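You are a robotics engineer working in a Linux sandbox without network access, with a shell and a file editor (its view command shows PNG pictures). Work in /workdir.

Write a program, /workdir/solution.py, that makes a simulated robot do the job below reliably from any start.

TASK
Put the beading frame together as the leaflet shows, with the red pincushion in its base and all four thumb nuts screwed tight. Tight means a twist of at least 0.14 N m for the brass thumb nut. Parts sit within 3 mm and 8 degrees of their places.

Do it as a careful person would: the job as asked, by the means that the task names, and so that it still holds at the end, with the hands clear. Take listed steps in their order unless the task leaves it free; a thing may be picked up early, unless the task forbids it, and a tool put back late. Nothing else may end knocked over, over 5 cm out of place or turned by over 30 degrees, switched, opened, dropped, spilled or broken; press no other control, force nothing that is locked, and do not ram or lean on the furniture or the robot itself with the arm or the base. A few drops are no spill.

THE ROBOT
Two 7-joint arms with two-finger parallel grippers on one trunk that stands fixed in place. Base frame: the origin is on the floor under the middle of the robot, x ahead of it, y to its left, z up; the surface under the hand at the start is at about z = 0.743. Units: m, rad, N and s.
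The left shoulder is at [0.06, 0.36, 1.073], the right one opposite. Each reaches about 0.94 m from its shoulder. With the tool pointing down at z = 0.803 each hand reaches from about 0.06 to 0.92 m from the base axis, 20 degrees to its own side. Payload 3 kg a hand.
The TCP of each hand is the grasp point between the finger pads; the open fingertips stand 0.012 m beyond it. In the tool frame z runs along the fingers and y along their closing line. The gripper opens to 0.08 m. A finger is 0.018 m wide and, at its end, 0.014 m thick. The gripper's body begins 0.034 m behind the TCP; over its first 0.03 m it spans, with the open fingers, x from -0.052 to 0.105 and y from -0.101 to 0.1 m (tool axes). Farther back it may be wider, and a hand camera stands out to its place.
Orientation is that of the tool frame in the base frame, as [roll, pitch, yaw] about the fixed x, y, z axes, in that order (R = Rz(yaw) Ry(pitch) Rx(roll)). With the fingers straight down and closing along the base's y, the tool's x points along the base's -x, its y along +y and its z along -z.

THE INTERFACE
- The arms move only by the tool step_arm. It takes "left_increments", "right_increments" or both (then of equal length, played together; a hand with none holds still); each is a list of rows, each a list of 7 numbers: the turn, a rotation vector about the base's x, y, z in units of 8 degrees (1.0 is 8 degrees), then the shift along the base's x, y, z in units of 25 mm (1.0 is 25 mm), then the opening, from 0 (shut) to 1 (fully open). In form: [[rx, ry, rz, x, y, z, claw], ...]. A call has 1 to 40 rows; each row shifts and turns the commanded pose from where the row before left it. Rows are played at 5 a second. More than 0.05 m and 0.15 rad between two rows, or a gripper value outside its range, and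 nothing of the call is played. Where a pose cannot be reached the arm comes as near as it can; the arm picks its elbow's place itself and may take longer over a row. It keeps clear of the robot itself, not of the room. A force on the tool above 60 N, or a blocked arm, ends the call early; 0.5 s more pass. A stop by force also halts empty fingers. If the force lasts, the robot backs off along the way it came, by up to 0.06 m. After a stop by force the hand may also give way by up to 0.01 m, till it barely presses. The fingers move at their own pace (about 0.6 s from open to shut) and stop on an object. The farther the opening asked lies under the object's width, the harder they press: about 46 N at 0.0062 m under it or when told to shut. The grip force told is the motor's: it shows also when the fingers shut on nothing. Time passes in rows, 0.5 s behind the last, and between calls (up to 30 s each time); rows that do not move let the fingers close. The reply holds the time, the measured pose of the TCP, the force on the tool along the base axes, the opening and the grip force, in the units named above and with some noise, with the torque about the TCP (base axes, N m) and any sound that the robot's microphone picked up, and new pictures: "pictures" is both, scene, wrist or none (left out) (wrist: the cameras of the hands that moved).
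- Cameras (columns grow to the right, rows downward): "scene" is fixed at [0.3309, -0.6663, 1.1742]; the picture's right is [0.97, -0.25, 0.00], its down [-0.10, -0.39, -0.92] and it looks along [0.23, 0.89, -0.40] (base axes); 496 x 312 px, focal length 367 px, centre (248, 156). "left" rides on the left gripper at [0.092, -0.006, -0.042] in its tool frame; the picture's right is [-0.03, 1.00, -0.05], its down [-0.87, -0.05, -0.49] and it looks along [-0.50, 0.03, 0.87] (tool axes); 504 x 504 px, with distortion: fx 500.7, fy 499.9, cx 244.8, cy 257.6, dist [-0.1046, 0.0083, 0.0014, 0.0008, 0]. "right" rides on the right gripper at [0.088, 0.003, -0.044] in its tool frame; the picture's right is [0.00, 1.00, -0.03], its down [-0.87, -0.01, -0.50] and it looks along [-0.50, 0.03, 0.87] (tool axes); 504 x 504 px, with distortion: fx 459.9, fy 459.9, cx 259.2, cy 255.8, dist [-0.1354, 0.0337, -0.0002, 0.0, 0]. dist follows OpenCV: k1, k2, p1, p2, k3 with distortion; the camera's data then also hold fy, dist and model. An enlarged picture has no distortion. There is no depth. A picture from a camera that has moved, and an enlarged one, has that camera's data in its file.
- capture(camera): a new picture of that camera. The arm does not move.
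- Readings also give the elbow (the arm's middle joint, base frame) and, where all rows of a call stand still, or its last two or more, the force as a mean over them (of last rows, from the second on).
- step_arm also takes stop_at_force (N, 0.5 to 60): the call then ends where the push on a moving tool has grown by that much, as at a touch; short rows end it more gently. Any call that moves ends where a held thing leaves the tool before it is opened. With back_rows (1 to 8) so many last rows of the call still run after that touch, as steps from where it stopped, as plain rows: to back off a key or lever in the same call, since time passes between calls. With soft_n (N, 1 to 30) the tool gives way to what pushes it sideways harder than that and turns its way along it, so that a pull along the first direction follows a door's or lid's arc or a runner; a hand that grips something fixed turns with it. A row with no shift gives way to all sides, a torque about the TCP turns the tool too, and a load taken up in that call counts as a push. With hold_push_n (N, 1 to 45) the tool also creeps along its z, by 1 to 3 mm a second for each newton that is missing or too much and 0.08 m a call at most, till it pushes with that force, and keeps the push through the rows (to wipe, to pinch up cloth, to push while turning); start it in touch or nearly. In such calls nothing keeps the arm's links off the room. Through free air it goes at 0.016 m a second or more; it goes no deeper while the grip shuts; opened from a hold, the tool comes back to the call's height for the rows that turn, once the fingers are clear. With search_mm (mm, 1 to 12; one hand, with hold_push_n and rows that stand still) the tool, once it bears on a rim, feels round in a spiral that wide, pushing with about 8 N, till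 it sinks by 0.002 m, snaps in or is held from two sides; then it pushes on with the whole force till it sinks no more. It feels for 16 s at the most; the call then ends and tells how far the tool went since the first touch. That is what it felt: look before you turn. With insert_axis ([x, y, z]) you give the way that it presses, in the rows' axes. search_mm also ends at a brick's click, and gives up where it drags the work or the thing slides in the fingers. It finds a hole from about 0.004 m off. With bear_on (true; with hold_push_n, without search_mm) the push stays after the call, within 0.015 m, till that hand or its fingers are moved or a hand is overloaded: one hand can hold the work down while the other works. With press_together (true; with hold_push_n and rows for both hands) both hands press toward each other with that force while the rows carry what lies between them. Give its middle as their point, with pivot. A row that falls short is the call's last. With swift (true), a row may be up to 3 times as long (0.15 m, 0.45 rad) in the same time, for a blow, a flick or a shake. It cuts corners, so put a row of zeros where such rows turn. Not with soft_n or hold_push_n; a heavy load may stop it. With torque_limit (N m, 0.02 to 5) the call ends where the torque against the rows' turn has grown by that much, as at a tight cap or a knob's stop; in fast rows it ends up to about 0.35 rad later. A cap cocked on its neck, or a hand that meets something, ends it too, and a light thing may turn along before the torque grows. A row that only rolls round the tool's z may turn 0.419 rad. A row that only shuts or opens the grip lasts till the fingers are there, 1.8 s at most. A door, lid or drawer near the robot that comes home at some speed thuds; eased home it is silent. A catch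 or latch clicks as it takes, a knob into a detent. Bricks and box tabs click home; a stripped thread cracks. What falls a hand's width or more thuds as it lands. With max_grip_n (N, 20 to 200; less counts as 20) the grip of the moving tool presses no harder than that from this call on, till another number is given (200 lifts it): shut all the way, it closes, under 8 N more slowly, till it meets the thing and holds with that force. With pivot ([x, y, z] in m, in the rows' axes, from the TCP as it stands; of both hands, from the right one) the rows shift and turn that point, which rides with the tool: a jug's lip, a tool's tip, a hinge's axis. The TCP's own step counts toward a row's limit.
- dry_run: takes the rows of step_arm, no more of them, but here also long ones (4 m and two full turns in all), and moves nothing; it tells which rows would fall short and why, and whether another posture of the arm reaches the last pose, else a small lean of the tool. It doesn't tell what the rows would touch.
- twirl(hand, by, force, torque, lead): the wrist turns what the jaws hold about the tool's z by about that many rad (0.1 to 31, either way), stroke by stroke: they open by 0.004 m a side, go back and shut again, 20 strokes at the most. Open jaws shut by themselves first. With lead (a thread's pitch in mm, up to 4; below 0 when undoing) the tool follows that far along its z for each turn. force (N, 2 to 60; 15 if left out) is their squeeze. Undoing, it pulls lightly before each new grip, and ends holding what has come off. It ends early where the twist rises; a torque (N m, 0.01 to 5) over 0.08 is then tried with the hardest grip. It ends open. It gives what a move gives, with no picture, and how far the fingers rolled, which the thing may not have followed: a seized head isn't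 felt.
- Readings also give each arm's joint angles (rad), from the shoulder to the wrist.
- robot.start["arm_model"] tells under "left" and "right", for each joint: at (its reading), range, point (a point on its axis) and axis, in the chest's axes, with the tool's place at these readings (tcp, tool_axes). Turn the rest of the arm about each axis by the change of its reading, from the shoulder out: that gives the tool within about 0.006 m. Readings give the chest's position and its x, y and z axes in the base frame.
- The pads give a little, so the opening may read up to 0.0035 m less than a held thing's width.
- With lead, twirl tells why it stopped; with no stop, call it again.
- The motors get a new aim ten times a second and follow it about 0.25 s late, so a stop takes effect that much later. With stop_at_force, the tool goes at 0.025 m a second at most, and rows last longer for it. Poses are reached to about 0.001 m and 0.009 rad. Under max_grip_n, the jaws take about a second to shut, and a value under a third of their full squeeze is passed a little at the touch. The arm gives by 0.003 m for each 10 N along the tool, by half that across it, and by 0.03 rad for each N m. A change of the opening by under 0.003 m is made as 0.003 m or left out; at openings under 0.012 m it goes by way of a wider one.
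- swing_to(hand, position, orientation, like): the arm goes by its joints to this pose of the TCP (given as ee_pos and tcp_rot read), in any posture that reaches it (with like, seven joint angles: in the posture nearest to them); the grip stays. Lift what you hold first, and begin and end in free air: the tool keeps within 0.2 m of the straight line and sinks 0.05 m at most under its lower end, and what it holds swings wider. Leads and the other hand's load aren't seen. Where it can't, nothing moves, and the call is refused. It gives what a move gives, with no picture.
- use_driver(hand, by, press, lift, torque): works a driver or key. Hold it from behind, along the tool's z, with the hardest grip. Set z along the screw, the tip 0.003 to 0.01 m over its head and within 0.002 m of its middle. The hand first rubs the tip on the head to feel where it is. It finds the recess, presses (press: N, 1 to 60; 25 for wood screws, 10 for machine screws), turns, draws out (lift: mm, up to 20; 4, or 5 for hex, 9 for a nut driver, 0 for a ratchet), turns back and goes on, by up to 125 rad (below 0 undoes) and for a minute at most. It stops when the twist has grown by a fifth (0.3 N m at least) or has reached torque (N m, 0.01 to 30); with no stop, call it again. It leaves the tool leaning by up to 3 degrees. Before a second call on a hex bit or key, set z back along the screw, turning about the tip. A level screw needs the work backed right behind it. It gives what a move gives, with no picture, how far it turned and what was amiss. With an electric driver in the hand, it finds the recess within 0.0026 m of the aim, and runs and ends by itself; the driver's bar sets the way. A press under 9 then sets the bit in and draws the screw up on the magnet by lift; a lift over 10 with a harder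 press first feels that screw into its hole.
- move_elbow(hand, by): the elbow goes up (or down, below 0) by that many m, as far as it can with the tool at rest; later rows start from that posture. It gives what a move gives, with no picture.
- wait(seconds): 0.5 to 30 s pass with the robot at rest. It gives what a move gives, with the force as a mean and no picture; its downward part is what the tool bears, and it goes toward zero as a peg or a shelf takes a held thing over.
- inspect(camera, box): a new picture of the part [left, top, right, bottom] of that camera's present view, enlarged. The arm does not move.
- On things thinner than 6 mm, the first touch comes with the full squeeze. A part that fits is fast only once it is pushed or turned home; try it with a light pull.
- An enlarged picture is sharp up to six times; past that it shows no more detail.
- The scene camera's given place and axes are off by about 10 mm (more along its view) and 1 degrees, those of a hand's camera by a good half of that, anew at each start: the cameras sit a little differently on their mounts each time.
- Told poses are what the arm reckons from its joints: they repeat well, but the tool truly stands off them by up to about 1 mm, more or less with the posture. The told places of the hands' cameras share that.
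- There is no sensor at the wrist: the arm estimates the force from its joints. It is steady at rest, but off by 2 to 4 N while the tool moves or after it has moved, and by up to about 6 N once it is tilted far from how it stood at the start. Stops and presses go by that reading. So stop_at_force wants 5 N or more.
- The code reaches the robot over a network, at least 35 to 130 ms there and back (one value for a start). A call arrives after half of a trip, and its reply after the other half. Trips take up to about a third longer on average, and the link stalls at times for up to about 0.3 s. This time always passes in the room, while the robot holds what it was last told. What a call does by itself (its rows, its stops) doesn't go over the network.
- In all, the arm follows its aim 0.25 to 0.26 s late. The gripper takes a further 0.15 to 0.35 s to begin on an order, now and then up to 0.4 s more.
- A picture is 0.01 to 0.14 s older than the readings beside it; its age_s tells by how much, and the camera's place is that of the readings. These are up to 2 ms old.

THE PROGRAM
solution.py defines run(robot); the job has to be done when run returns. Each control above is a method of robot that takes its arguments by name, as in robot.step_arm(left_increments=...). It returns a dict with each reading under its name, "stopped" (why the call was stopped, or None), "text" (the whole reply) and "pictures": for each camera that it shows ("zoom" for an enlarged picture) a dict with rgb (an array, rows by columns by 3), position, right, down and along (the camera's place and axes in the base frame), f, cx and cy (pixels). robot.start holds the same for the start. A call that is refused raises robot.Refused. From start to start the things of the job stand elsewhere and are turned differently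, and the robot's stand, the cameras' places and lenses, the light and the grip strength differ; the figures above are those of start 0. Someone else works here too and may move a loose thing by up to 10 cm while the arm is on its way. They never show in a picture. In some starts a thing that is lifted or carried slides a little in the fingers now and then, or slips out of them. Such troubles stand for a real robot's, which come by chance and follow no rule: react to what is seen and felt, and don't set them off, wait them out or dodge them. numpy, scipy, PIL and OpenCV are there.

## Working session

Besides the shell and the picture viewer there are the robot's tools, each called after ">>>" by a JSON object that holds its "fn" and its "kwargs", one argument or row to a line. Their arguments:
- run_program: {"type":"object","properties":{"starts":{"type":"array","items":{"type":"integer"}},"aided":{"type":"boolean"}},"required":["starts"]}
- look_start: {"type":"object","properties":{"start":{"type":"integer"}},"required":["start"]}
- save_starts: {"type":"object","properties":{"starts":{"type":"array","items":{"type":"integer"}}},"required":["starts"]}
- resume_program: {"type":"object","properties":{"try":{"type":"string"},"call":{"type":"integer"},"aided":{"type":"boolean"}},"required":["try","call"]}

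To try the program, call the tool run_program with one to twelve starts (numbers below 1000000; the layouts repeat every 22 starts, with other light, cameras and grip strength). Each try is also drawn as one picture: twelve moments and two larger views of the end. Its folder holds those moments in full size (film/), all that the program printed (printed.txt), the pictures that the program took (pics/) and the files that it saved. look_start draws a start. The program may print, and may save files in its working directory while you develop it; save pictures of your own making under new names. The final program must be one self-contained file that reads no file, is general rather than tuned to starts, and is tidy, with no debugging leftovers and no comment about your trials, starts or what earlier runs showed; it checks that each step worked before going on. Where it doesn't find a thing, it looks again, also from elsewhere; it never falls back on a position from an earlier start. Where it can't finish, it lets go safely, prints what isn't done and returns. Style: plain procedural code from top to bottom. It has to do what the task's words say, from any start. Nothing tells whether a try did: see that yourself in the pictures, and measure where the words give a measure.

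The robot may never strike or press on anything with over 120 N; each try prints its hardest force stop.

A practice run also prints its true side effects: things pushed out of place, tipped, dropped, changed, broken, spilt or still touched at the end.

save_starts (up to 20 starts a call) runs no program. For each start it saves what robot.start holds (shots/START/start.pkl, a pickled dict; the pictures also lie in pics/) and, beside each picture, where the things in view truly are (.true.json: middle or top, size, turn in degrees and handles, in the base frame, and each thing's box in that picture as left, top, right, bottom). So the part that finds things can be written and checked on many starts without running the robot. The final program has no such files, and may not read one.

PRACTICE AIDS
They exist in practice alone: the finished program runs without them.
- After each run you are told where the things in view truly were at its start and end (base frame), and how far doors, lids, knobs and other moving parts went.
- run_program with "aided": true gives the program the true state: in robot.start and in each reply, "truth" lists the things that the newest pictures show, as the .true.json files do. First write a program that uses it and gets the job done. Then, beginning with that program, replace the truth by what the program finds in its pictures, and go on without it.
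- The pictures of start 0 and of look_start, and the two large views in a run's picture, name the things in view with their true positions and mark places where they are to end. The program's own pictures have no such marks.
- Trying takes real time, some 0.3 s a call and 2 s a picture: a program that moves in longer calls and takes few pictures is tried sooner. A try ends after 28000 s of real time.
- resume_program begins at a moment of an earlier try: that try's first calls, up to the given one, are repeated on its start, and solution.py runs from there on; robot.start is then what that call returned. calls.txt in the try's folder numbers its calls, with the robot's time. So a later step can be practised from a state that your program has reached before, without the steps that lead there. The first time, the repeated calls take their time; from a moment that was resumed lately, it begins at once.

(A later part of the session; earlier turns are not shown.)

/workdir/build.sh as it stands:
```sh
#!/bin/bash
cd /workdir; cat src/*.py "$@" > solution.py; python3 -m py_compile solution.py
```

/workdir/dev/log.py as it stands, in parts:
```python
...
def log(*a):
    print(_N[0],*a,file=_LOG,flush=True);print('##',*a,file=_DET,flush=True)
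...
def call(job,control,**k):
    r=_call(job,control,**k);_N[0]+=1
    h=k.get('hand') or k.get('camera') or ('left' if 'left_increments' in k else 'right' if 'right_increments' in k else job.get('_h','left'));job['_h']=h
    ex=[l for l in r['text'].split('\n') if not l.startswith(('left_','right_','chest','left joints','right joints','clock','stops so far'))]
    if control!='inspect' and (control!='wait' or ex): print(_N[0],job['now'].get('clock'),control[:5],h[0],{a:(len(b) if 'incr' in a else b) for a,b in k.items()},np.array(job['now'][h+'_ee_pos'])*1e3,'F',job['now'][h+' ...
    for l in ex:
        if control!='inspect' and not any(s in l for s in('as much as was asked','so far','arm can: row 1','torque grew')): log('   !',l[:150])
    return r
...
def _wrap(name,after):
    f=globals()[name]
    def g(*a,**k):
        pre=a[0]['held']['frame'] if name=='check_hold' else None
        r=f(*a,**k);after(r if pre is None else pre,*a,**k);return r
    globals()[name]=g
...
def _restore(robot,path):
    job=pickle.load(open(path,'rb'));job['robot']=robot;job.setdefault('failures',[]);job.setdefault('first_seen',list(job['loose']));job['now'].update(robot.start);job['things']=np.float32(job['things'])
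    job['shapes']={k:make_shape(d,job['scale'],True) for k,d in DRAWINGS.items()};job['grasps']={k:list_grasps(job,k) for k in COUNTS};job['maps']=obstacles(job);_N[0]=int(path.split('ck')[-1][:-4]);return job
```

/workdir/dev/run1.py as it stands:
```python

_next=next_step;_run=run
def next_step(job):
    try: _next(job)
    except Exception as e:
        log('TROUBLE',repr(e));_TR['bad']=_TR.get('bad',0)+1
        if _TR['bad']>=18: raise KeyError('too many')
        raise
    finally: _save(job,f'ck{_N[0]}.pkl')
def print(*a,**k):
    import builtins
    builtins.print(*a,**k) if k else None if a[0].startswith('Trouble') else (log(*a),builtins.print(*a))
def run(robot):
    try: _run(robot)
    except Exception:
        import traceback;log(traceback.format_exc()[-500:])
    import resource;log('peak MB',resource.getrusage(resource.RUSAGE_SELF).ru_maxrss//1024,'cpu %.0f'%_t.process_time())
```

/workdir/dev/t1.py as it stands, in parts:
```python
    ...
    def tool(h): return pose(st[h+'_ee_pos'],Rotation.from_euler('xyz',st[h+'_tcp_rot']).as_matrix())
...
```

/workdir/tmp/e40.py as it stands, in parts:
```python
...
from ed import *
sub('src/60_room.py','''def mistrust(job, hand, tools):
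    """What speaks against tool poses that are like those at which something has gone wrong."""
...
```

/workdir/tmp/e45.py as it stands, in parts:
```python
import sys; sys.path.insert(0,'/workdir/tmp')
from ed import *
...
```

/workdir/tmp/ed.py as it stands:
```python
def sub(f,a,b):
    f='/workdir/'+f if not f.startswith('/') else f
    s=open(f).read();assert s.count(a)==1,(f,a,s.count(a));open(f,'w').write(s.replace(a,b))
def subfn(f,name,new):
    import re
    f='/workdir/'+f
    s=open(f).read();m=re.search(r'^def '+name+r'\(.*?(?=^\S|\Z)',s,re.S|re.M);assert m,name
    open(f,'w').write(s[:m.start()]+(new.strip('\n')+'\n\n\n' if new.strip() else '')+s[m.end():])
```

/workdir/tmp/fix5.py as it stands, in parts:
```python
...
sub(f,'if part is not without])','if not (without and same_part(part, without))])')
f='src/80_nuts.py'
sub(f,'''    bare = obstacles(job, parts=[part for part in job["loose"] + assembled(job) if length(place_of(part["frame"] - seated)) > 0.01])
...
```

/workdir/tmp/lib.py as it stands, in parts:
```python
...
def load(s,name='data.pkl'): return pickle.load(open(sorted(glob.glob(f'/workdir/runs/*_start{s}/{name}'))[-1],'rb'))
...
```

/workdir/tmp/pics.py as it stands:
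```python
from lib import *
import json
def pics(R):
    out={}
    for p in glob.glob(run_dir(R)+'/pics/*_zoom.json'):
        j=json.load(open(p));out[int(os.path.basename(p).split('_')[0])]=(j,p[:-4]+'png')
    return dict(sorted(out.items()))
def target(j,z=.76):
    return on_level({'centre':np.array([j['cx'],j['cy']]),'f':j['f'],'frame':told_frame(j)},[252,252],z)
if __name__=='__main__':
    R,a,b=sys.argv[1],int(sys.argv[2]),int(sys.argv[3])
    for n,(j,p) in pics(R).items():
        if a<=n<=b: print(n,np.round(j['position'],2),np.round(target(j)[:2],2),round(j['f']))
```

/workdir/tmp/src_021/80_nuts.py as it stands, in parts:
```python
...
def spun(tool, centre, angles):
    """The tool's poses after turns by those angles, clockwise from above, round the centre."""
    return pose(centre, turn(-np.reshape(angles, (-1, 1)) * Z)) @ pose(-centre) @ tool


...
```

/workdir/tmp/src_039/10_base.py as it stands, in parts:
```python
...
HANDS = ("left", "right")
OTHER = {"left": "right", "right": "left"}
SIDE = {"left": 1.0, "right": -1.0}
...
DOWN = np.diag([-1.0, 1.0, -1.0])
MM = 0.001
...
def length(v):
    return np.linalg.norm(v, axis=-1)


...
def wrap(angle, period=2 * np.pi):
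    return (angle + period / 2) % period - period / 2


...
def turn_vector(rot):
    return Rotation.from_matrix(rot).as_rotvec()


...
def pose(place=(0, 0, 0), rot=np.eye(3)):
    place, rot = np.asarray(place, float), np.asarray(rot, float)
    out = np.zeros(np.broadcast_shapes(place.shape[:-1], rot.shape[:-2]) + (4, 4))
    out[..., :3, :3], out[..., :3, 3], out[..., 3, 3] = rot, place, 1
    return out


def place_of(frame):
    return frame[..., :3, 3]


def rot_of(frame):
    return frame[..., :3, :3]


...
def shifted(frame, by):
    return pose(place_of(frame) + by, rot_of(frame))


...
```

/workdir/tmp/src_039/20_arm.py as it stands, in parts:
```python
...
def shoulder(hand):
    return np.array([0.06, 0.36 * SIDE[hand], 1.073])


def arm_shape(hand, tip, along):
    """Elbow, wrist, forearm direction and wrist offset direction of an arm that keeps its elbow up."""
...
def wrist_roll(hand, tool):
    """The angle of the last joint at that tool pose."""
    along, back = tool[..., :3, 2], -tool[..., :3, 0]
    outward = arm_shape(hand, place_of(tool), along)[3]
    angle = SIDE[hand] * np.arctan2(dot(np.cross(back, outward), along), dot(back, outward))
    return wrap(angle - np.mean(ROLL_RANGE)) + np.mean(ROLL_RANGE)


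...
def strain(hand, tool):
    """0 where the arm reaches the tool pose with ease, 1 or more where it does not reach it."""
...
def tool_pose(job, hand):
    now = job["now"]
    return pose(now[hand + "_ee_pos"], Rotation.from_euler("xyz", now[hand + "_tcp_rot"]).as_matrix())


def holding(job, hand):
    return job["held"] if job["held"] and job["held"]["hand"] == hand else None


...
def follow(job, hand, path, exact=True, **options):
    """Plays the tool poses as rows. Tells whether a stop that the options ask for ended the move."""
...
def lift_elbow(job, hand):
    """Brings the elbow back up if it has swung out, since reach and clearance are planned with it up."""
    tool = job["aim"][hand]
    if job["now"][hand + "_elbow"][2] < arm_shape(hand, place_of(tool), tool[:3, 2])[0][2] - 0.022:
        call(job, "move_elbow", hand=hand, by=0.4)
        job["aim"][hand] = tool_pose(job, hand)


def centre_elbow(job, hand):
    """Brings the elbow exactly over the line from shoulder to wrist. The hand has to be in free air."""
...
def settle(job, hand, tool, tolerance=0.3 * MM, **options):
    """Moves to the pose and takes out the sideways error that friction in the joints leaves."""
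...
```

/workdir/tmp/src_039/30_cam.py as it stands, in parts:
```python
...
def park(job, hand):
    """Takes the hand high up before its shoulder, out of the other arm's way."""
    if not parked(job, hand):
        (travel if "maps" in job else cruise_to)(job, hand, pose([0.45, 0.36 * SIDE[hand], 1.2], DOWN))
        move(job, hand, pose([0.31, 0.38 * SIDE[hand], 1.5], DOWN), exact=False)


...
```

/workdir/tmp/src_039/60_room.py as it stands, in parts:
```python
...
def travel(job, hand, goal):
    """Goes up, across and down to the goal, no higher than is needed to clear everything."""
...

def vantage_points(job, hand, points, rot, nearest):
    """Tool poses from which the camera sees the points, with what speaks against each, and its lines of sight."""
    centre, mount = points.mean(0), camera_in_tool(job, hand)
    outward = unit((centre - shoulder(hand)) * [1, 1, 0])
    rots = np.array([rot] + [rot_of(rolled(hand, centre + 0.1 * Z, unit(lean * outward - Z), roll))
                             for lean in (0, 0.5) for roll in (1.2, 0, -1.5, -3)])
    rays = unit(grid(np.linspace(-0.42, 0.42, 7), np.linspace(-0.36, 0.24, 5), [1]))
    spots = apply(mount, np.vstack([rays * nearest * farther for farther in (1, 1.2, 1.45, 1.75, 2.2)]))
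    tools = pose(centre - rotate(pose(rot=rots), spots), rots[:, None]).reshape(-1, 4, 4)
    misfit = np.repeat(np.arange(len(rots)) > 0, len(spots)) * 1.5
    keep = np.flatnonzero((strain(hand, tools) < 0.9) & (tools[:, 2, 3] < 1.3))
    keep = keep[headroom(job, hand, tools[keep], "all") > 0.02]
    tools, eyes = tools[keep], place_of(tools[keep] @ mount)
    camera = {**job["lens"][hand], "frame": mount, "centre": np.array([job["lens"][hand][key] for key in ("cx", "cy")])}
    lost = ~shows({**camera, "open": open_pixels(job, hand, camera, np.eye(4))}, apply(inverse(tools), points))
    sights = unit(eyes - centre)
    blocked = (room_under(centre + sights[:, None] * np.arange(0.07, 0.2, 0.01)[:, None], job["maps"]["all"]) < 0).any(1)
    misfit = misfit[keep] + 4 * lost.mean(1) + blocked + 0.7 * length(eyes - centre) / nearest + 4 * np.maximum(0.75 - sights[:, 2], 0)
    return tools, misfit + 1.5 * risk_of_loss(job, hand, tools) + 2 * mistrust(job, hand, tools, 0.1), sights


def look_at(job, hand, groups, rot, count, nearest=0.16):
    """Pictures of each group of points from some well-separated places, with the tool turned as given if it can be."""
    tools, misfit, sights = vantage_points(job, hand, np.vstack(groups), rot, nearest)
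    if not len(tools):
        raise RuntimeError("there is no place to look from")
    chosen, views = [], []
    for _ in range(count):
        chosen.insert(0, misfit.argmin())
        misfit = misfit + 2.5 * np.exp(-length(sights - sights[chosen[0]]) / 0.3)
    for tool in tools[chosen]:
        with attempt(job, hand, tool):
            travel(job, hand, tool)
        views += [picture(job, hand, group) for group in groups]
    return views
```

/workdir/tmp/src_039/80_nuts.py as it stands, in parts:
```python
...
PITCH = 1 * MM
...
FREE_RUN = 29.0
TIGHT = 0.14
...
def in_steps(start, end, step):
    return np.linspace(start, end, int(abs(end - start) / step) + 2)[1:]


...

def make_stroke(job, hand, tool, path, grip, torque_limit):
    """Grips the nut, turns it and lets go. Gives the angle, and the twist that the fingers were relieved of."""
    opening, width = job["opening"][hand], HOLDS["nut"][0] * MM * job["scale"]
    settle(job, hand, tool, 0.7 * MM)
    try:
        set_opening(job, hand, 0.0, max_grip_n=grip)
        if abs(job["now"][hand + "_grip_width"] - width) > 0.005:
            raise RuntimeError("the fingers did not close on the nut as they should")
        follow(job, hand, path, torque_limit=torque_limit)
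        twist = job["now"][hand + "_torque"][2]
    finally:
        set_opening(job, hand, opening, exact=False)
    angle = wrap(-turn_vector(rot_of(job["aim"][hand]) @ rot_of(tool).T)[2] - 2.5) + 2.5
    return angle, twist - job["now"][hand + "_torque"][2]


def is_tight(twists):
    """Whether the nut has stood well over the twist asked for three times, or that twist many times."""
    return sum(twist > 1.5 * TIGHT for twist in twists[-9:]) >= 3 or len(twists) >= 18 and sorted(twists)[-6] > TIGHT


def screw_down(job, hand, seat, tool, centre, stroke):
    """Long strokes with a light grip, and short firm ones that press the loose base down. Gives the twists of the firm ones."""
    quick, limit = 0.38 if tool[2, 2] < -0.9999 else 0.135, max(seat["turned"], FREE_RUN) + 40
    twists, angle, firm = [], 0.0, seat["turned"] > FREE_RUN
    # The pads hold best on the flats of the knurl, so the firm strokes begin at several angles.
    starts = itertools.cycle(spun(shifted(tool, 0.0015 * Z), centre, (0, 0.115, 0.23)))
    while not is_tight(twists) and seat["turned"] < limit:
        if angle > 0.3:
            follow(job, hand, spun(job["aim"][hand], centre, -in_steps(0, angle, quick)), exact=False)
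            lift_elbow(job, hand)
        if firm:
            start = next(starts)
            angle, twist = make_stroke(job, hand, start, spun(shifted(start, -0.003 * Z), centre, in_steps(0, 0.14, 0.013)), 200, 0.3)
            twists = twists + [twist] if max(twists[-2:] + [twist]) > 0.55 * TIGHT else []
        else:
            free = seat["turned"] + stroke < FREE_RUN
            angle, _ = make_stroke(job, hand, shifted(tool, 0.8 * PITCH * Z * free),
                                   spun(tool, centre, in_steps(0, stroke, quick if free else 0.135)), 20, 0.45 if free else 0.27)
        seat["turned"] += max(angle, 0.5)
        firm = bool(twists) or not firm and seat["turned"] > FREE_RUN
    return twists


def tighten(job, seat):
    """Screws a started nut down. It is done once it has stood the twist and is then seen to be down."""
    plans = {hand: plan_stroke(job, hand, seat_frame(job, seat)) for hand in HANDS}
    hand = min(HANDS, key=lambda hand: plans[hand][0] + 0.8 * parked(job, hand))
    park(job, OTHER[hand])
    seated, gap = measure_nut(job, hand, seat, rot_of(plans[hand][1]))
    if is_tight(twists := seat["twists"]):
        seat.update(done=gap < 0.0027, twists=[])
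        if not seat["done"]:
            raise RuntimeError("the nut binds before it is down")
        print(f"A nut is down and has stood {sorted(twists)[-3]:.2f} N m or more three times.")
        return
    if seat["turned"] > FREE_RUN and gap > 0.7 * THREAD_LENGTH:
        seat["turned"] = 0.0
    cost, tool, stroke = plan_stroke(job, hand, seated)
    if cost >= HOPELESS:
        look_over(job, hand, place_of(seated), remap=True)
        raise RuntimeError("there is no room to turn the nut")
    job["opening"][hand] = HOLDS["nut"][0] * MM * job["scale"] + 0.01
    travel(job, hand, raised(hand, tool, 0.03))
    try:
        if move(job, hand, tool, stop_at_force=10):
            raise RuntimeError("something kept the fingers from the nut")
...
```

>>> {"fn": "resume_program", "kwargs": {
  "try": "040_start301",
  "call": 661,
  "aided": true
}}

```text
start 301: the program ran to its end; ended at 1012 s after 32 calls; force stops 0; side effects: the hand isn't clear of frame roller; picture: runs/045_start301/film.png
truly, at the start (base frame, m): red pincushion middle [0.398, 0.117, 0.76], turned 44.0 degrees; frame leg middle [0.653, 0.093, 0.791], turned -61.0 degrees; frame leg middle [0.668, 0.043, 0.791], turned 27.0 degrees; frame leg middle [0.603, 0.078, 0.791], turned 103.0 degrees; frame leg middle [0.618, 0.028, 0.791], turned -172.0 degrees; side slat middle [0.572, 0.505, 0.764], turned 105.0 degrees; taped roller middle [0.548, 0.591, 0.77], turned -170.0 degrees; side slat middle [0.557, 0.544, 0.764], turned -70.0 degrees; taped roller middle [0.539, 0.638, 0.77], turned 10.0 degrees; brass thumb nut middle [0.431, 0.196, 0.744], turned 82.0 degrees; brass thumb nut middle [0.768, -0.072, 0.744], turned 96.0 degrees; brass thumb nut middle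 [0.578, -0.157, 0.75], turned 98.0 degrees; brass thumb nut middle [0.421, -0.032, 0.744], turned 82.0 degrees; glue bottle middle [0.334, 0.475, 0.825], turned 38.0 degrees; leg block middle [0.603, 0.05, 0.747], turned -73.0 degrees; nut board middle [0.649, -0.092, 0.743], turned -84.0 degrees
truly, at the end (base frame, m): red pincushion middle [0.548, 0.306, 0.77], turned 21.0 degrees; frame leg middle [0.496, 0.399, 0.796], turned 85.0 degrees; frame leg middle [0.601, 0.213, 0.796], turned -5.0 degrees; frame leg middle [0.616, 0.389, 0.796], turned 85.0 degrees; frame leg middle [0.481, 0.223, 0.796], turned 176.0 degrees; side slat middle [0.542, 0.218, 0.822], turned 86.0 degrees; taped roller middle [0.609, 0.302, 0.832], turned 85.0 degrees; side slat middle [0.556, 0.394, 0.822], turned -94.0 degrees; taped roller middle [0.489, 0.311, 0.832], turned -95.0 degrees; brass thumb nut middle [0.431, 0.196, 0.744], turned 82.0 degrees; brass thumb nut middle [0.768, -0.072, 0.744], turned 96.0 degrees; brass thumb nut middle [0.578, -0.157, 0.75], turned 98.0 degrees; brass thumb nut middle [0.616, 0.389, 0.845], turned 115.0 degrees; beading frame base middle [0.548, 0.306, 0.75], turned -95.0 degrees; bar board middle [0.553, 0.566, 0.749], turned -80.0 degrees; leaflet middle [0.856, 0.233, 0.864], turned -68.0 degrees
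```

```bash
cd /workdir && cat $(ls -d runs/* | tail -1)/log.txt | sed "s/('side ', [-0-9.]*), ('side/('side/" | cut -c1-200
```

```text
608 [('side ', -74.0), ('brass', 39.0)] Tz -0.18 Fz 0.5 z 855.3 w 0.0232 g 18.6 j7 1.278 t 889.5
612    ! fingers rolled: 1.396
612    ! strokes: 2
612 0 1.4 5 {'torque': 0.05} dj 1.35 dt 9.0 [('side ', -74.0), ('brass', -42.0)] Tz -0.15 Fz 0.3 z 855.1 w 0.0364 g 0.0 j7 -0.077 t 903.5
613    ! fingers rolled: 1.396
613    ! strokes: 2
613 None 1.4 5 {'torque': 0.05} dj 1.31 dt 9.4 [('side ', -74.0), ('brass', -121.0)] Tz -0.31 Fz 0.4 z 854.9 w 0.0364 g 0.0 j7 -1.389 t 912.9
614    ! fingers rolled: 1.396
614    ! strokes: 2
614 None 1.4 5 {'torque': 0.05} dj 1.28 dt 9.3 [('side ', -73.0), ('brass', 159.0)] Tz -0.12 Fz -0.5 z 854.9 w 0.0364 g 0.2 j7 -2.672 t 922.2
623    ! fingers rolled: 0.035
623    ! strokes: 2
623    ! stopped: the twist at the wrist rose to the torque asked for
623 0 1.4 5 {'torque': 0.05} dj 0.18 dt 13.0 [('side ', -73.0), ('brass', 146.0)] Tz -0.17 Fz -1.2 z 854.9 w 0.0373 g 0.0 j7 0.998 t 949.6
627    ! fingers rolled: 0.035
627    ! strokes: 2
627    ! stopped: the twist at the wrist rose to the torque asked for
627 0 1.0 5 {'torque': 0.05} dj 0.18 dt 12.7 [('side ', -73.0), ('brass', 135.0)] Tz -0.18 Fz 0.3 z 855.0 w 0.036 g 0.0 j7 0.991 t 965.4
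631    ! fingers rolled: 0.035
631    ! strokes: 2
631    ! stopped: the twist at the wrist rose to the torque asked for
631 0 1.0 5 {'torque': 0.02} dj 0.04 dt 13.1 [('side ', -75.0), ('brass', 131.0)] Tz -0.08 Fz 0.6 z 855.1 w 0.0362 g 0.1 j7 1.133 t 981.0
635    ! fingers rolled: 0.035
635    ! strokes: 2
635    ! stopped: the twist at the wrist rose to the torque asked for
635 0 1.0 5 {'torque': 0.08} dj 0.13 dt 12.9 [('side ', -86.0), ('brass', 123.0)] Tz -0.19 Fz 0.1 z 855.3 w 0.0362 g 0.0 j7 1.047 t 996.2
639    ! fingers rolled: 0.035
639    ! strokes: 2
639    ! stopped: the twist at the wrist rose to the torque asked for
639 0 1.0 5 {'torque': 0.05, 'lead': 1.0} dj 0.15 dt 12.9 [('side ', -94.0), ('brass', 115.0)] Tz -0.22 Fz 0.8 z 855.3 w 0.0374 g 0.0 j7 1.025 t 1012.2
```

```bash
cd /workdir && cat tmp/ed.py && grep -n "HOPELESS =" src/*.py && cat > dev/b5.py <<'E'
def run(robot):
    s=robot.start;log(s['text'])
    job=ck0=_restore(robot,'/workdir/runs/040_start301/ck608.pkl');h='left'
    T=tool_pose(job,h);e,w,f,o=arm_shape(h,place_of(T),T[:3,2])
    log('model elbow',e*1e3,'span %.3f'%length(w-shoulder(h)),'strain %.2f'%strain(h,T),'roll %.2f'%wrist_roll(h,T),'along',T[:3,2]*10,job['now']['arm_model'][h]['range'])
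    for d in np.vstack([np.eye(3),-np.eye(3)]):
        log(d,robot.dry_run(left_increments=[[0,0,0,*(d*.6).tolist(),1]])['text'][:300])
E
./build.sh dev/log.py dev/b5.py; cd tmp; python pics.py 039_start301 0 10000 | awk '{print}' | sed -n 255,300p
```

```text
def sub(f,a,b):
    f='/workdir/'+f if not f.startswith('/') else f
    s=open(f).read();assert s.count(a)==1,(f,a,s.count(a));open(f,'w').write(s.replace(a,b))
def subfn(f,name,new):
    import re
    f='/workdir/'+f
    s=open(f).read();m=re.search(r'^def '+name+r'\(.*?(?=^\S|\Z)',s,re.S|re.M);assert m,name
    open(f,'w').write(s[:m.start()]+(new.strip('\n')+'\n\n\n' if new.strip() else '')+s[m.end():])
src/65_plan.py:15:HOPELESS = 50.0
```

>>> {"fn": "resume_program", "kwargs": {
  "try": "039_start301",
  "call": 1012,
  "aided": true
}}

```text
start 301: the program ran to its end; ended at 1524 s after 6 calls; force stops 0; side effects: none; picture: runs/046_start301/film.png
truly, at the start (base frame, m): red pincushion middle [0.398, 0.117, 0.76], turned 44.0 degrees; frame leg middle [0.653, 0.093, 0.791], turned -61.0 degrees; frame leg middle [0.668, 0.043, 0.791], turned 27.0 degrees; frame leg middle [0.603, 0.078, 0.791], turned 103.0 degrees; frame leg middle [0.618, 0.028, 0.791], turned -172.0 degrees; side slat middle [0.572, 0.505, 0.764], turned 105.0 degrees; taped roller middle [0.548, 0.591, 0.77], turned -170.0 degrees; side slat middle [0.557, 0.544, 0.764], turned -70.0 degrees; taped roller middle [0.539, 0.638, 0.77], turned 10.0 degrees; brass thumb nut middle [0.431, 0.196, 0.744], turned 82.0 degrees; brass thumb nut middle [0.768, -0.072, 0.744], turned 96.0 degrees; brass thumb nut middle [0.578, -0.157, 0.75], turned 98.0 degrees; brass thumb nut middle [0.421, -0.032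, 0.744], turned 82.0 degrees; glue bottle middle [0.334, 0.475, 0.825], turned 38.0 degrees; leg block middle [0.603, 0.05, 0.747], turned -73.0 degrees; nut board middle [0.649, -0.092, 0.743], turned -84.0 degrees
truly, at the end (base frame, m): red pincushion middle [0.571, 0.229, 0.77], turned -4.0 degrees; frame leg middle [0.574, 0.123, 0.796], turned -123.0 degrees; frame leg middle [0.568, 0.335, 0.796], turned 55.0 degrees; frame leg middle [0.473, 0.187, 0.796], turned 53.0 degrees; frame leg middle [0.669, 0.27, 0.796], turned 147.0 degrees; side slat middle [0.524, 0.155, 0.822], turned 57.0 degrees; taped roller middle [0.52, 0.262, 0.832], turned 58.0 degrees; side slat middle [0.617, 0.303, 0.822], turned -123.0 degrees; taped roller middle [0.621, 0.196, 0.832], turned -123.0 degrees; brass thumb nut middle [0.473, 0.187, 0.845], turned 51.0 degrees; brass thumb nut middle [0.768, -0.072, 0.744], turned 96.0 degrees; brass thumb nut middle [0.578, -0.157, 0.75], turned 98.0 degrees; brass thumb nut middle [0.568, 0.335, 0.845], turned 94.0 degrees; nut board middle [0.649, -0.092, 0.743], turned -84.0 degrees; leg block middle [0.603, 0.049, 0.747], turned -73.0 degrees; pink flower trim middle [0.676, -0.265, 0.758], turned 59.0 degrees
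```

```bash
cd /workdir && cat $(ls -d runs/* | tail -1)/log.txt | cut -c1-400
```

```text
0 clock: 1521.7
left_ee_pos: [0.7615, -0.0285, 0.8602]
left_tcp_rot: [3.14, -0.395, -0.487]
left_wrist_force: [1.1, 1.2, -0.9]
left_torque: [-0.25, 0.21, -0.22]
left_grip_width: 0.0797
left_grip_force: 0.0
left_joint angles: [2.857, -1.66, -1.585, 1.309, -1.866, 1.199, -2.559]
left_elbow: [0.3849, 0.3692, 1.044]
left hand out of reach, approached as far as the arm can: row 1 (row 1: joint 1 at its end (1 is at the shoulder); short by 0.032 m and 0.0 rad)
right_ee_pos: [0.3099, -0.38, 1.4997]
right_tcp_rot: [-3.14, -0.004, 3.138]
right_wrist_force: [-1.2, 0.2, -0.6]
right_torque: [0.03, -0.04, -0.15]
right_grip_width: 0.0337
right_grip_force: 0.1
right_joint angles: [-2.232, 0.576, 2.751, 1.304, -0.298, 2.361, 0.365]
right_elbow: [0.018, -0.4651, 1.3802]
left joints allow a turn about the tool's z of: [1.047, -4.538]
chest position: [0.0, 0.0001, 1.0731]
chest axes: [[1.0, 0.0, 0.0], [0.0, 1.0, 0.0], [0.0, 0.0, 1.0]]
608 model elbow [ 320.2  215.8 1207.8] span 0.643 strain 0.37 roll -3.11 along [ 3.4 -1.8 -9.2] [[-2.86234, 2.86234], [-1.72788, 1.72788], [-2.86234, 2.86234], [0.10472, 3.03687], [-2.86234, 2.86234], [-0.57596, 3.12414], [-3.64774, 2.07694]]
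608 [1. 0. 0.] left hand would fall short: row 1 (row 1: joint 1 at its end (1 is at the shoulder); short by 0.014 m and 0.0 rad; another posture of the arm reaches the last pose)
608 [0. 1. 0.] every row is in reach
608 [0. 0. 1.] every row is in reach
608 [-1. -0. -0.] every row is in reach
608 [-0. -1. -0.] left hand would fall short: row 1 (row 1: joint 1 at its end (1 is at the shoulder); short by 0.015 m and 0.0 rad; another posture of the arm reaches the last pose)
608 [-0. -0. -1.] every row is in reach
```

```bash
cd /workdir && grep -n "def park" -B12 -A32 src/*.py | cut -d- -f3- | cut -c1-150 | head -90; cat > tmp/flip.py <<'E'
import glob,pickle,os,numpy as np,sys
for d in sorted(glob.glob('/workdir/runs/'+sys.argv[1])):
    L=sorted(int(p.split('ck')[-1][:-4]) for p in glob.glob(d+'/ck*.pkl'));out=[];mx=0
    for n in L:
        now=pickle.load(open(d+f'/ck{n}.pkl','rb'))['now']
        for h in('left','right'):
            q=now[h+'_joint angles'];mx=max(mx,abs(q[2]))
            if abs(q[2])>1.2:
                s=(h[0],np.round(q[:3],1).tolist(),np.round(now[h+'_ee_pos'],1).tolist())
                if s not in [o[1] for o in out]: out.append((n,s))
    if L: print(os.path.basename(d),'%.1f'%mx,len(out),out[:3])
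E
python tmp/flip.py '0[34]*' | cut -c1-230
```

```text
    return in_picture(view, pixels, margin) & (sample(view["open"], pixels) > 0.5)


def looking(job, hand, eye, target, roll=0.0):
    """The tool pose that puts the camera at eye, looking at the target."""
    along = unit(np.asarray(target, float) - eye)
    level = np.stack([np.cos(roll), np.sin(roll), np.zeros_like(roll)], -1)
    right = unit(np.cross(level, along))
    frame = pose(eye, np.stack(np.broadcast_arrays(right, np.cross(along, right), along), -1))
    return frame @ inverse(camera_in_tool(job, hand))


src/30_cam.py:86:def parked(job, hand):
    return job["aim"][hand][2, 3] > 1.45


src/30_cam.py:90:def park(job, hand):
    """Takes the hand high up before its shoulder, out of the other arm's way."""
    if not parked(job, hand):
        (travel if "maps" in job else cruise_to)(job, hand, pose([0.45, 0.36 * SIDE[hand], 1.2], DOWN))
        move(job, hand, pose([0.31, 0.38 * SIDE[hand], 1.5], DOWN), exact=False)


def survey(job):
    """Overlapping pictures from high above, as far to each side of the base as the kit may lie."""
    views, best = [], (job["base"], None, 9.0) if "base" in job else (pose([0.68, 0, 0]), None, 0.0)
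    for hand, extent in (("left", 0.33), ("right", 0.42)):
        park(job, OTHER[hand])
        park(job, hand)
        for index in range(8 if hand == "left" else 6):
            aside, farther = 0.10 + 0.07 * index, 0.6 * np.clip(best[0][0, 3] - 0.66, 0, 0.15)
            if index > 3 and (best[2] < 0.1 or aside > SIDE[hand] * best[0][1, 3] + extent):
                break
            eye_x, eye_z, target_x = (0.42, 1.30, 0.55) if index % 2 else (0.56, 1.26, 0.74)
            eye = np.array([eye_x + farther, SIDE[hand] * aside, eye_z])
            target = [target_x + farther, SIDE[hand] * (0.03 + 0.09 * index), NOMINAL_TABLE]
            cruise_to(job, hand, within_reach(hand, looking(job, hand, eye, target), EASY_SPAN))
            views.append(picture(job, hand))
            best = max(best, spot_base(views[-1]), key=lambda found: found[2])
    return views, best[0] if best[2] > 0.1 else None


def views_round_base(job, hand, base):
    """Pictures of the base from several sides, with the hand pointing at it and rolling about its own axis."""
    target, side, views = place_of(base), SIDE[hand], []
    corners = apply(base, grid([-0.125, 0.125], [-0.095, 0.095], [0]))
    leans = grid(np.linspace(-0.8, 0.8, 17), np.linspace(-0.8, 0.8, 17), [0])
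    leans = leans[length(leans) <= 0.81]
    for distance, lean, rolls in ((0.31, (0, 0), (1.4, 0, -1.5, -3)), (0.33, (0.5, -0.3), (-2.2,)),
031_start17 0.2 0 []
032_start19 0.4 0 []
033_start110 1.0 0 []
033_start112 1.1 0 []
033_start113 2.8 1 [(1444, ('r', [2.2, 0.6, -2.8], [0.3, -0.4, 1.5]))]
033_start115 0.8 0 []
033_start116 0.5 0 []
033_start119 0.8 0 []
033_start127 2.8 2 [(662, ('l', [1.8, 0.2, -1.3], [0.5, 0.1, 1.0])), (694, ('l', [2.2, 0.6, -2.8], [0.3, 0.4, 1.5]))]
033_start129 0.6 0 []
034_start133 0.5 0 []
034_start142 0.6 0 []
034_start147 2.8 5 [(130, ('r', [-2.2, 0.6, 2.8], [0.3, -0.4, 1.5])), (191, ('r', [-2.2, 0.6, 2.7], [0.3, -0.4, 1.5])), (307, ('r', [-2.0, -1.0, 2.4], [0.7, 0.1, 0.9]))]
034_start154 0.6 0 []
034_start156 0.8 0 []
034_start160 0.5 0 []
034_start165 0.7 0 []
034_start171 0.7 0 []
036_start221 0.7 0 []
036_start223 0.6 0 []
036_start226 0.6 0 []
036_start229 0.6 0 []
036_start232 0.6 0 []
036_start234 0.8 0 []
037_start221 0.6 0 []
037_start236 0.8 0 []
037_start239 0.6 0 []
037_start245 0.6 0 []
037_start251 0.6 0 []
037_start254 2.8 2 [(119, ('r', [-2.3, 0.6, 2.8], [0.3, -0.4, 1.5])), (169, ('r', [-2.2, 0.6, 2.8], [0.3, -0.4, 1.5]))]
038_start264 0.7 0 []
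038_start266 0.9 0 []
038_start269 0.6 0 []
038_start274 0.8 0 []
038_start275 0.7 0 []
038_start277 0.8 0 []
038_start282 0.9 0 []
038_start285 0.6 0 []
040_start301 2.8 9 [(129, ('r', [-2.2, 0.6, 2.8], [0.3, -0.4, 1.5])), (148, ('r', [-2.3, 0.6, 2.8], [0.3, -0.4, 1.5])), (297, ('r', [-2.0, -0.8, 2.5], [0.6, 0.0, 0.9]))]
040_start305 0.7 0 []
```

```bash
cd /workdir && cat > tmp/e50.py <<'E'
from ed import *
sub('src/60_room.py','''def vantage_points(''','''def unflip(job, hand):
    """Turns a shoulder that has got into its mirrored posture back, at a place where the upper arm stands upright."""
    if abs(job["now"][hand + "_joint angles"][2]) > np.pi / 2 and not holding(job, hand):
        travel(job, hand, pose([0.57, 0.3 * SIDE[hand], 1.2], DOWN))
        centre_elbow(job, hand)


def vantage_points(''')
sub('src/60_room.py','''    chosen, views = [], []
''','''    unflip(job, hand)
    chosen, views = [], []
''')
sub('src/80_nuts.py','''def make_stroke(''','''def angle_from(job, hand, tool):
    return wrap(-turn_vector(rot_of(job["aim"][hand]) @ rot_of(tool).T)[2] - 2.5) + 2.5


def make_stroke(''')
sub('src/80_nuts.py','''    angle = wrap(-turn_vector(rot_of(job["aim"][hand]) @ rot_of(tool).T)[2] - 2.5) + 2.5
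    return angle, twist - job["now"][hand + "_torque"][2]
''','''    return angle_from(job, hand, tool), twist - job["now"][hand + "_torque"][2]


def twirl(job, hand, tool, centre, stroke):
    """A stroke of the upright tool that ends at the first rise of the twist. Gives the angle and whether it ended so."""
    ends = in_steps(0, stroke, 1.4)
    for start in spun(tool, centre, ends - ends[0]):
        settle(job, hand, start, MM)
        stopped = call(job, "twirl", hand=hand, by=float(ends[0]), torque=0.05)["stopped"]
        job["aim"][hand] = tool_pose(job, hand)
        if stopped:
            break
    return angle_from(job, hand, tool), bool(stopped)
''')
subfn('src/80_nuts.py','screw_down','''
def screw_down(job, hand, seat, tool, centre, stroke):
    """Turns the nut down and tight. Gives the twists that it has stood.

    The loose base would turn along with a nut that is down. So quick strokes only make the free run,
    then the twist is watched, and the strokes that tighten are short and press the base onto the table.
    """
    upright, limit = tool[2, 2] < -0.9999, max(seat["turned"], FREE_RUN) + 40
    twists, angle, resists, quick = [], 0.0, seat["turned"] > FREE_RUN, 0.38 if upright else 0.135
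    # The pads hold best on the flats of the knurl, so the strokes that tighten begin at several angles.
    offsets = itertools.cycle((0.115, 0.23, 0))
    while not is_tight(twists) and seat["turned"] < limit:
        if angle > 0.3:
            follow(job, hand, spun(job["aim"][hand], centre, -in_steps(0, angle, quick)), exact=False)
            lift_elbow(job, hand)
        if (free := min(FREE_RUN - seat["turned"], stroke)) > 0.25:
            angle, _ = make_stroke(job, hand, shifted(tool, 0.8 * PITCH * Z), spun(tool, centre, in_steps(0, free, quick)), 20, 0.45)
        elif upright and stroke > 0.5 and not resists:
            angle, resists = twirl(job, hand, tool, centre, stroke)
        else:
            start = spun(shifted(tool, 0.0015 * Z), centre, next(offsets) * bool(twists))[0]
            path = spun(shifted(start, -0.003 * Z), centre, in_steps(0, 0.14 if resists or stroke < 0.5 else 0.5, 0.013))
            angle, twist = make_stroke(job, hand, start, path, 200, 0.3)
            twists = twists + [twist] if max(twists[-2:] + [twist]) > 0.55 * TIGHT else []
            resists = bool(twists)
        seat["turned"] += max(angle, 0.5)
    return twists
''')
sub('src/80_nuts.py','''        seat["turned"] = 0.0
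''','''        seat["turned"] = FREE_RUN / 2
''')
E
cd tmp && python e50.py && cd .. && cat >> dev/log.py <<'E'
_wrap('twirl',lambda r,*a:_TR.update(r=_TR.get('r','')+' W%.1f%s'%(r[0],'!' if r[1] else '')))
E
python - <<'E'
import sys;sys.path.insert(0,'/workdir/tmp')
from ed import *
sub('dev/log.py',"'torque grew')","'torque grew','fingers rolled','strokes:','twist at the wrist')")
sub('dev/log.py',"'w',job['now'][h+'_grip_width'],ex,file","'w',job['now'][h+'_grip_width'],'j7',job['now'][h+'_joint angles'][6],ex,file")
E
cat > dev/b6.py <<'E'
def run(robot):
    job=_restore(robot,'/workdir/runs/040_start301/ck608.pkl')
    for h in HANDS: job['aim'][h]=tool_pose(job,h);job['opening'][h]=.08
    for h in HANDS:
        park(job,OTHER[h]);log(h,job['now'][h+'_joint angles'])
        unflip(job,h);log(h,job['now'][h+'_joint angles'],job['now'][h+'_ee_pos'])
        travel(job,h,pose([.7,-.05*SIDE[h],1.05],DOWN));log(h,job['now'][h+'_joint angles'],job['now'][h+'_ee_pos'])
E
./build.sh dev/log.py dev/b6.py
```

```text
(no output)
```

>>> {"fn": "resume_program", "kwargs": {
  "try": "039_start301",
  "call": 1012,
  "aided": true
}}

```text
start 301: the program ran to its end; ended at 1558 s after 11 calls; force stops 0; side effects: none; picture: runs/047_start301/film.png
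truly, at the start (base frame, m): red pincushion middle [0.398, 0.117, 0.76], turned 44.0 degrees; frame leg middle [0.653, 0.093, 0.791], turned -61.0 degrees; frame leg middle [0.668, 0.043, 0.791], turned 27.0 degrees; frame leg middle [0.603, 0.078, 0.791], turned 103.0 degrees; frame leg middle [0.618, 0.028, 0.791], turned -172.0 degrees; side slat middle [0.572, 0.505, 0.764], turned 105.0 degrees; taped roller middle [0.548, 0.591, 0.77], turned -170.0 degrees; side slat middle [0.557, 0.544, 0.764], turned -70.0 degrees; taped roller middle [0.539, 0.638, 0.77], turned 10.0 degrees; brass thumb nut middle [0.431, 0.196, 0.744], turned 82.0 degrees; brass thumb nut middle [0.768, -0.072, 0.744], turned 96.0 degrees; brass thumb nut middle [0.578, -0.157, 0.75], turned 98.0 degrees; brass thumb nut middle [0.421, -0.032, 0.744], turned 82.0 degrees; glue bottle middle [0.334, 0.475, 0.825], turned 38.0 degrees; leg block middle [0.603, 0.05, 0.747], turned -73.0 degrees; nut board middle [0.649, -0.092, 0.743], turned -84.0 degrees
truly, at the end (base frame, m): red pincushion middle [0.571, 0.229, 0.77], turned -4.0 degrees; frame leg middle [0.574, 0.123, 0.796], turned -123.0 degrees; frame leg middle [0.568, 0.335, 0.796], turned 55.0 degrees; frame leg middle [0.473, 0.187, 0.796], turned 53.0 degrees; frame leg middle [0.669, 0.27, 0.796], turned 147.0 degrees; side slat middle [0.524, 0.155, 0.822], turned 57.0 degrees; taped roller middle [0.52, 0.262, 0.832], turned 58.0 degrees; side slat middle [0.617, 0.303, 0.822], turned -123.0 degrees; taped roller middle [0.621, 0.196, 0.832], turned -123.0 degrees; brass thumb nut middle [0.473, 0.187, 0.845], turned 51.0 degrees; brass thumb nut middle [0.768, -0.072, 0.744], turned 96.0 degrees; brass thumb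 nut middle [0.578, -0.157, 0.75], turned 98.0 degrees; brass thumb nut middle [0.568, 0.335, 0.845], turned 94.0 degrees; leg block middle [0.603, 0.049, 0.747], turned -73.0 degrees; leaflet middle [0.856, 0.233, 0.864], turned -68.0 degrees; nut board middle [0.649, -0.092, 0.743], turned -84.0 degrees
```

```bash
cd /workdir && d=$(ls -d runs/* | tail -1); cat $d/log.txt | cut -c1-200; grep -v "^##" $d/detail.txt | cut -c1-90
```

```text
608 left [2.857, -1.66, -1.585, 1.309, -1.866, 1.199, -2.559]
612 left [0.171, -0.155, -0.051, 1.915, -0.005, 1.381, 0.124] [0.57, 0.3004, 1.2001]
613 left [0.496, 0.77, 0.133, 0.981, -0.093, 1.393, 0.611] [0.6992, -0.0508, 1.0499]
615 right [-2.231, 0.578, 2.751, 1.304, -0.3, 2.361, 0.367]
618 right [0.079, -0.155, 0.035, 1.913, 0.009, 1.381, 0.108] [0.5702, -0.3, 1.2008]
619 right [0.454, 0.778, 0.204, 0.976, -0.145, 1.4, 0.625] [0.7, 0.0492, 1.0496]
609 1530.1 step_ l {'left_increments': 30} [ 569.5  298.8 1198.9] F [0.7, -0.2, -2.0] T [-
610 1532.6 move_ l {'hand': 'left', 'by': 0.4} [ 569.3  298.7 1199.7] F [-0.7, 1.2, 1.2] T
611 1533.5 step_ l {'left_increments': 1} [ 569.7  300.2 1199.6] F [-0.3, 0.2, 0.3] T [-0.
612 1535.0 swing l {'hand': 'left', 'position': [0.57, 0.3, 1.2], 'orientation': [-3.14159
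613 1538.2 step_ l {'left_increments': 12} [ 699.2  -50.8 1049.9] F [0.1, -0.8, -0.9] T [-
614 1541.8 step_ l {'left_increments': 15} [ 449.3  359.1 1199.6] F [0.4, -0.5, -0.4] T [-
615 1544.5 step_ l {'left_increments': 10} [ 308.9  379.3 1499.2] F [0.7, -0.7, 0.3] T [-0
616 1546.4 step_ r {'right_increments': 3} [ 395.7 -388.  1500.2] F [0.3, 0.2, -0.9] T [-0
617 1550.0 step_ r {'right_increments': 11} [ 569.8 -299.8 1200.6] F [0.4, -1.7, -1.5] T [
618 1554.5 swing r {'hand': 'right', 'position': [0.57, -0.3, 1.2], 'orientation': [3.1415
619 1558.2 step_ r {'right_increments': 12} [ 700.    49.2 1049.6] F [1.2, 0.1, 0.0] T [0.
```

```bash
cd /workdir && ./build.sh dev/log.py dev/run1.py && python -m pyflakes solution.py 2>&1 | head -5
```

```text
python3.13: No module named pyflakes
```

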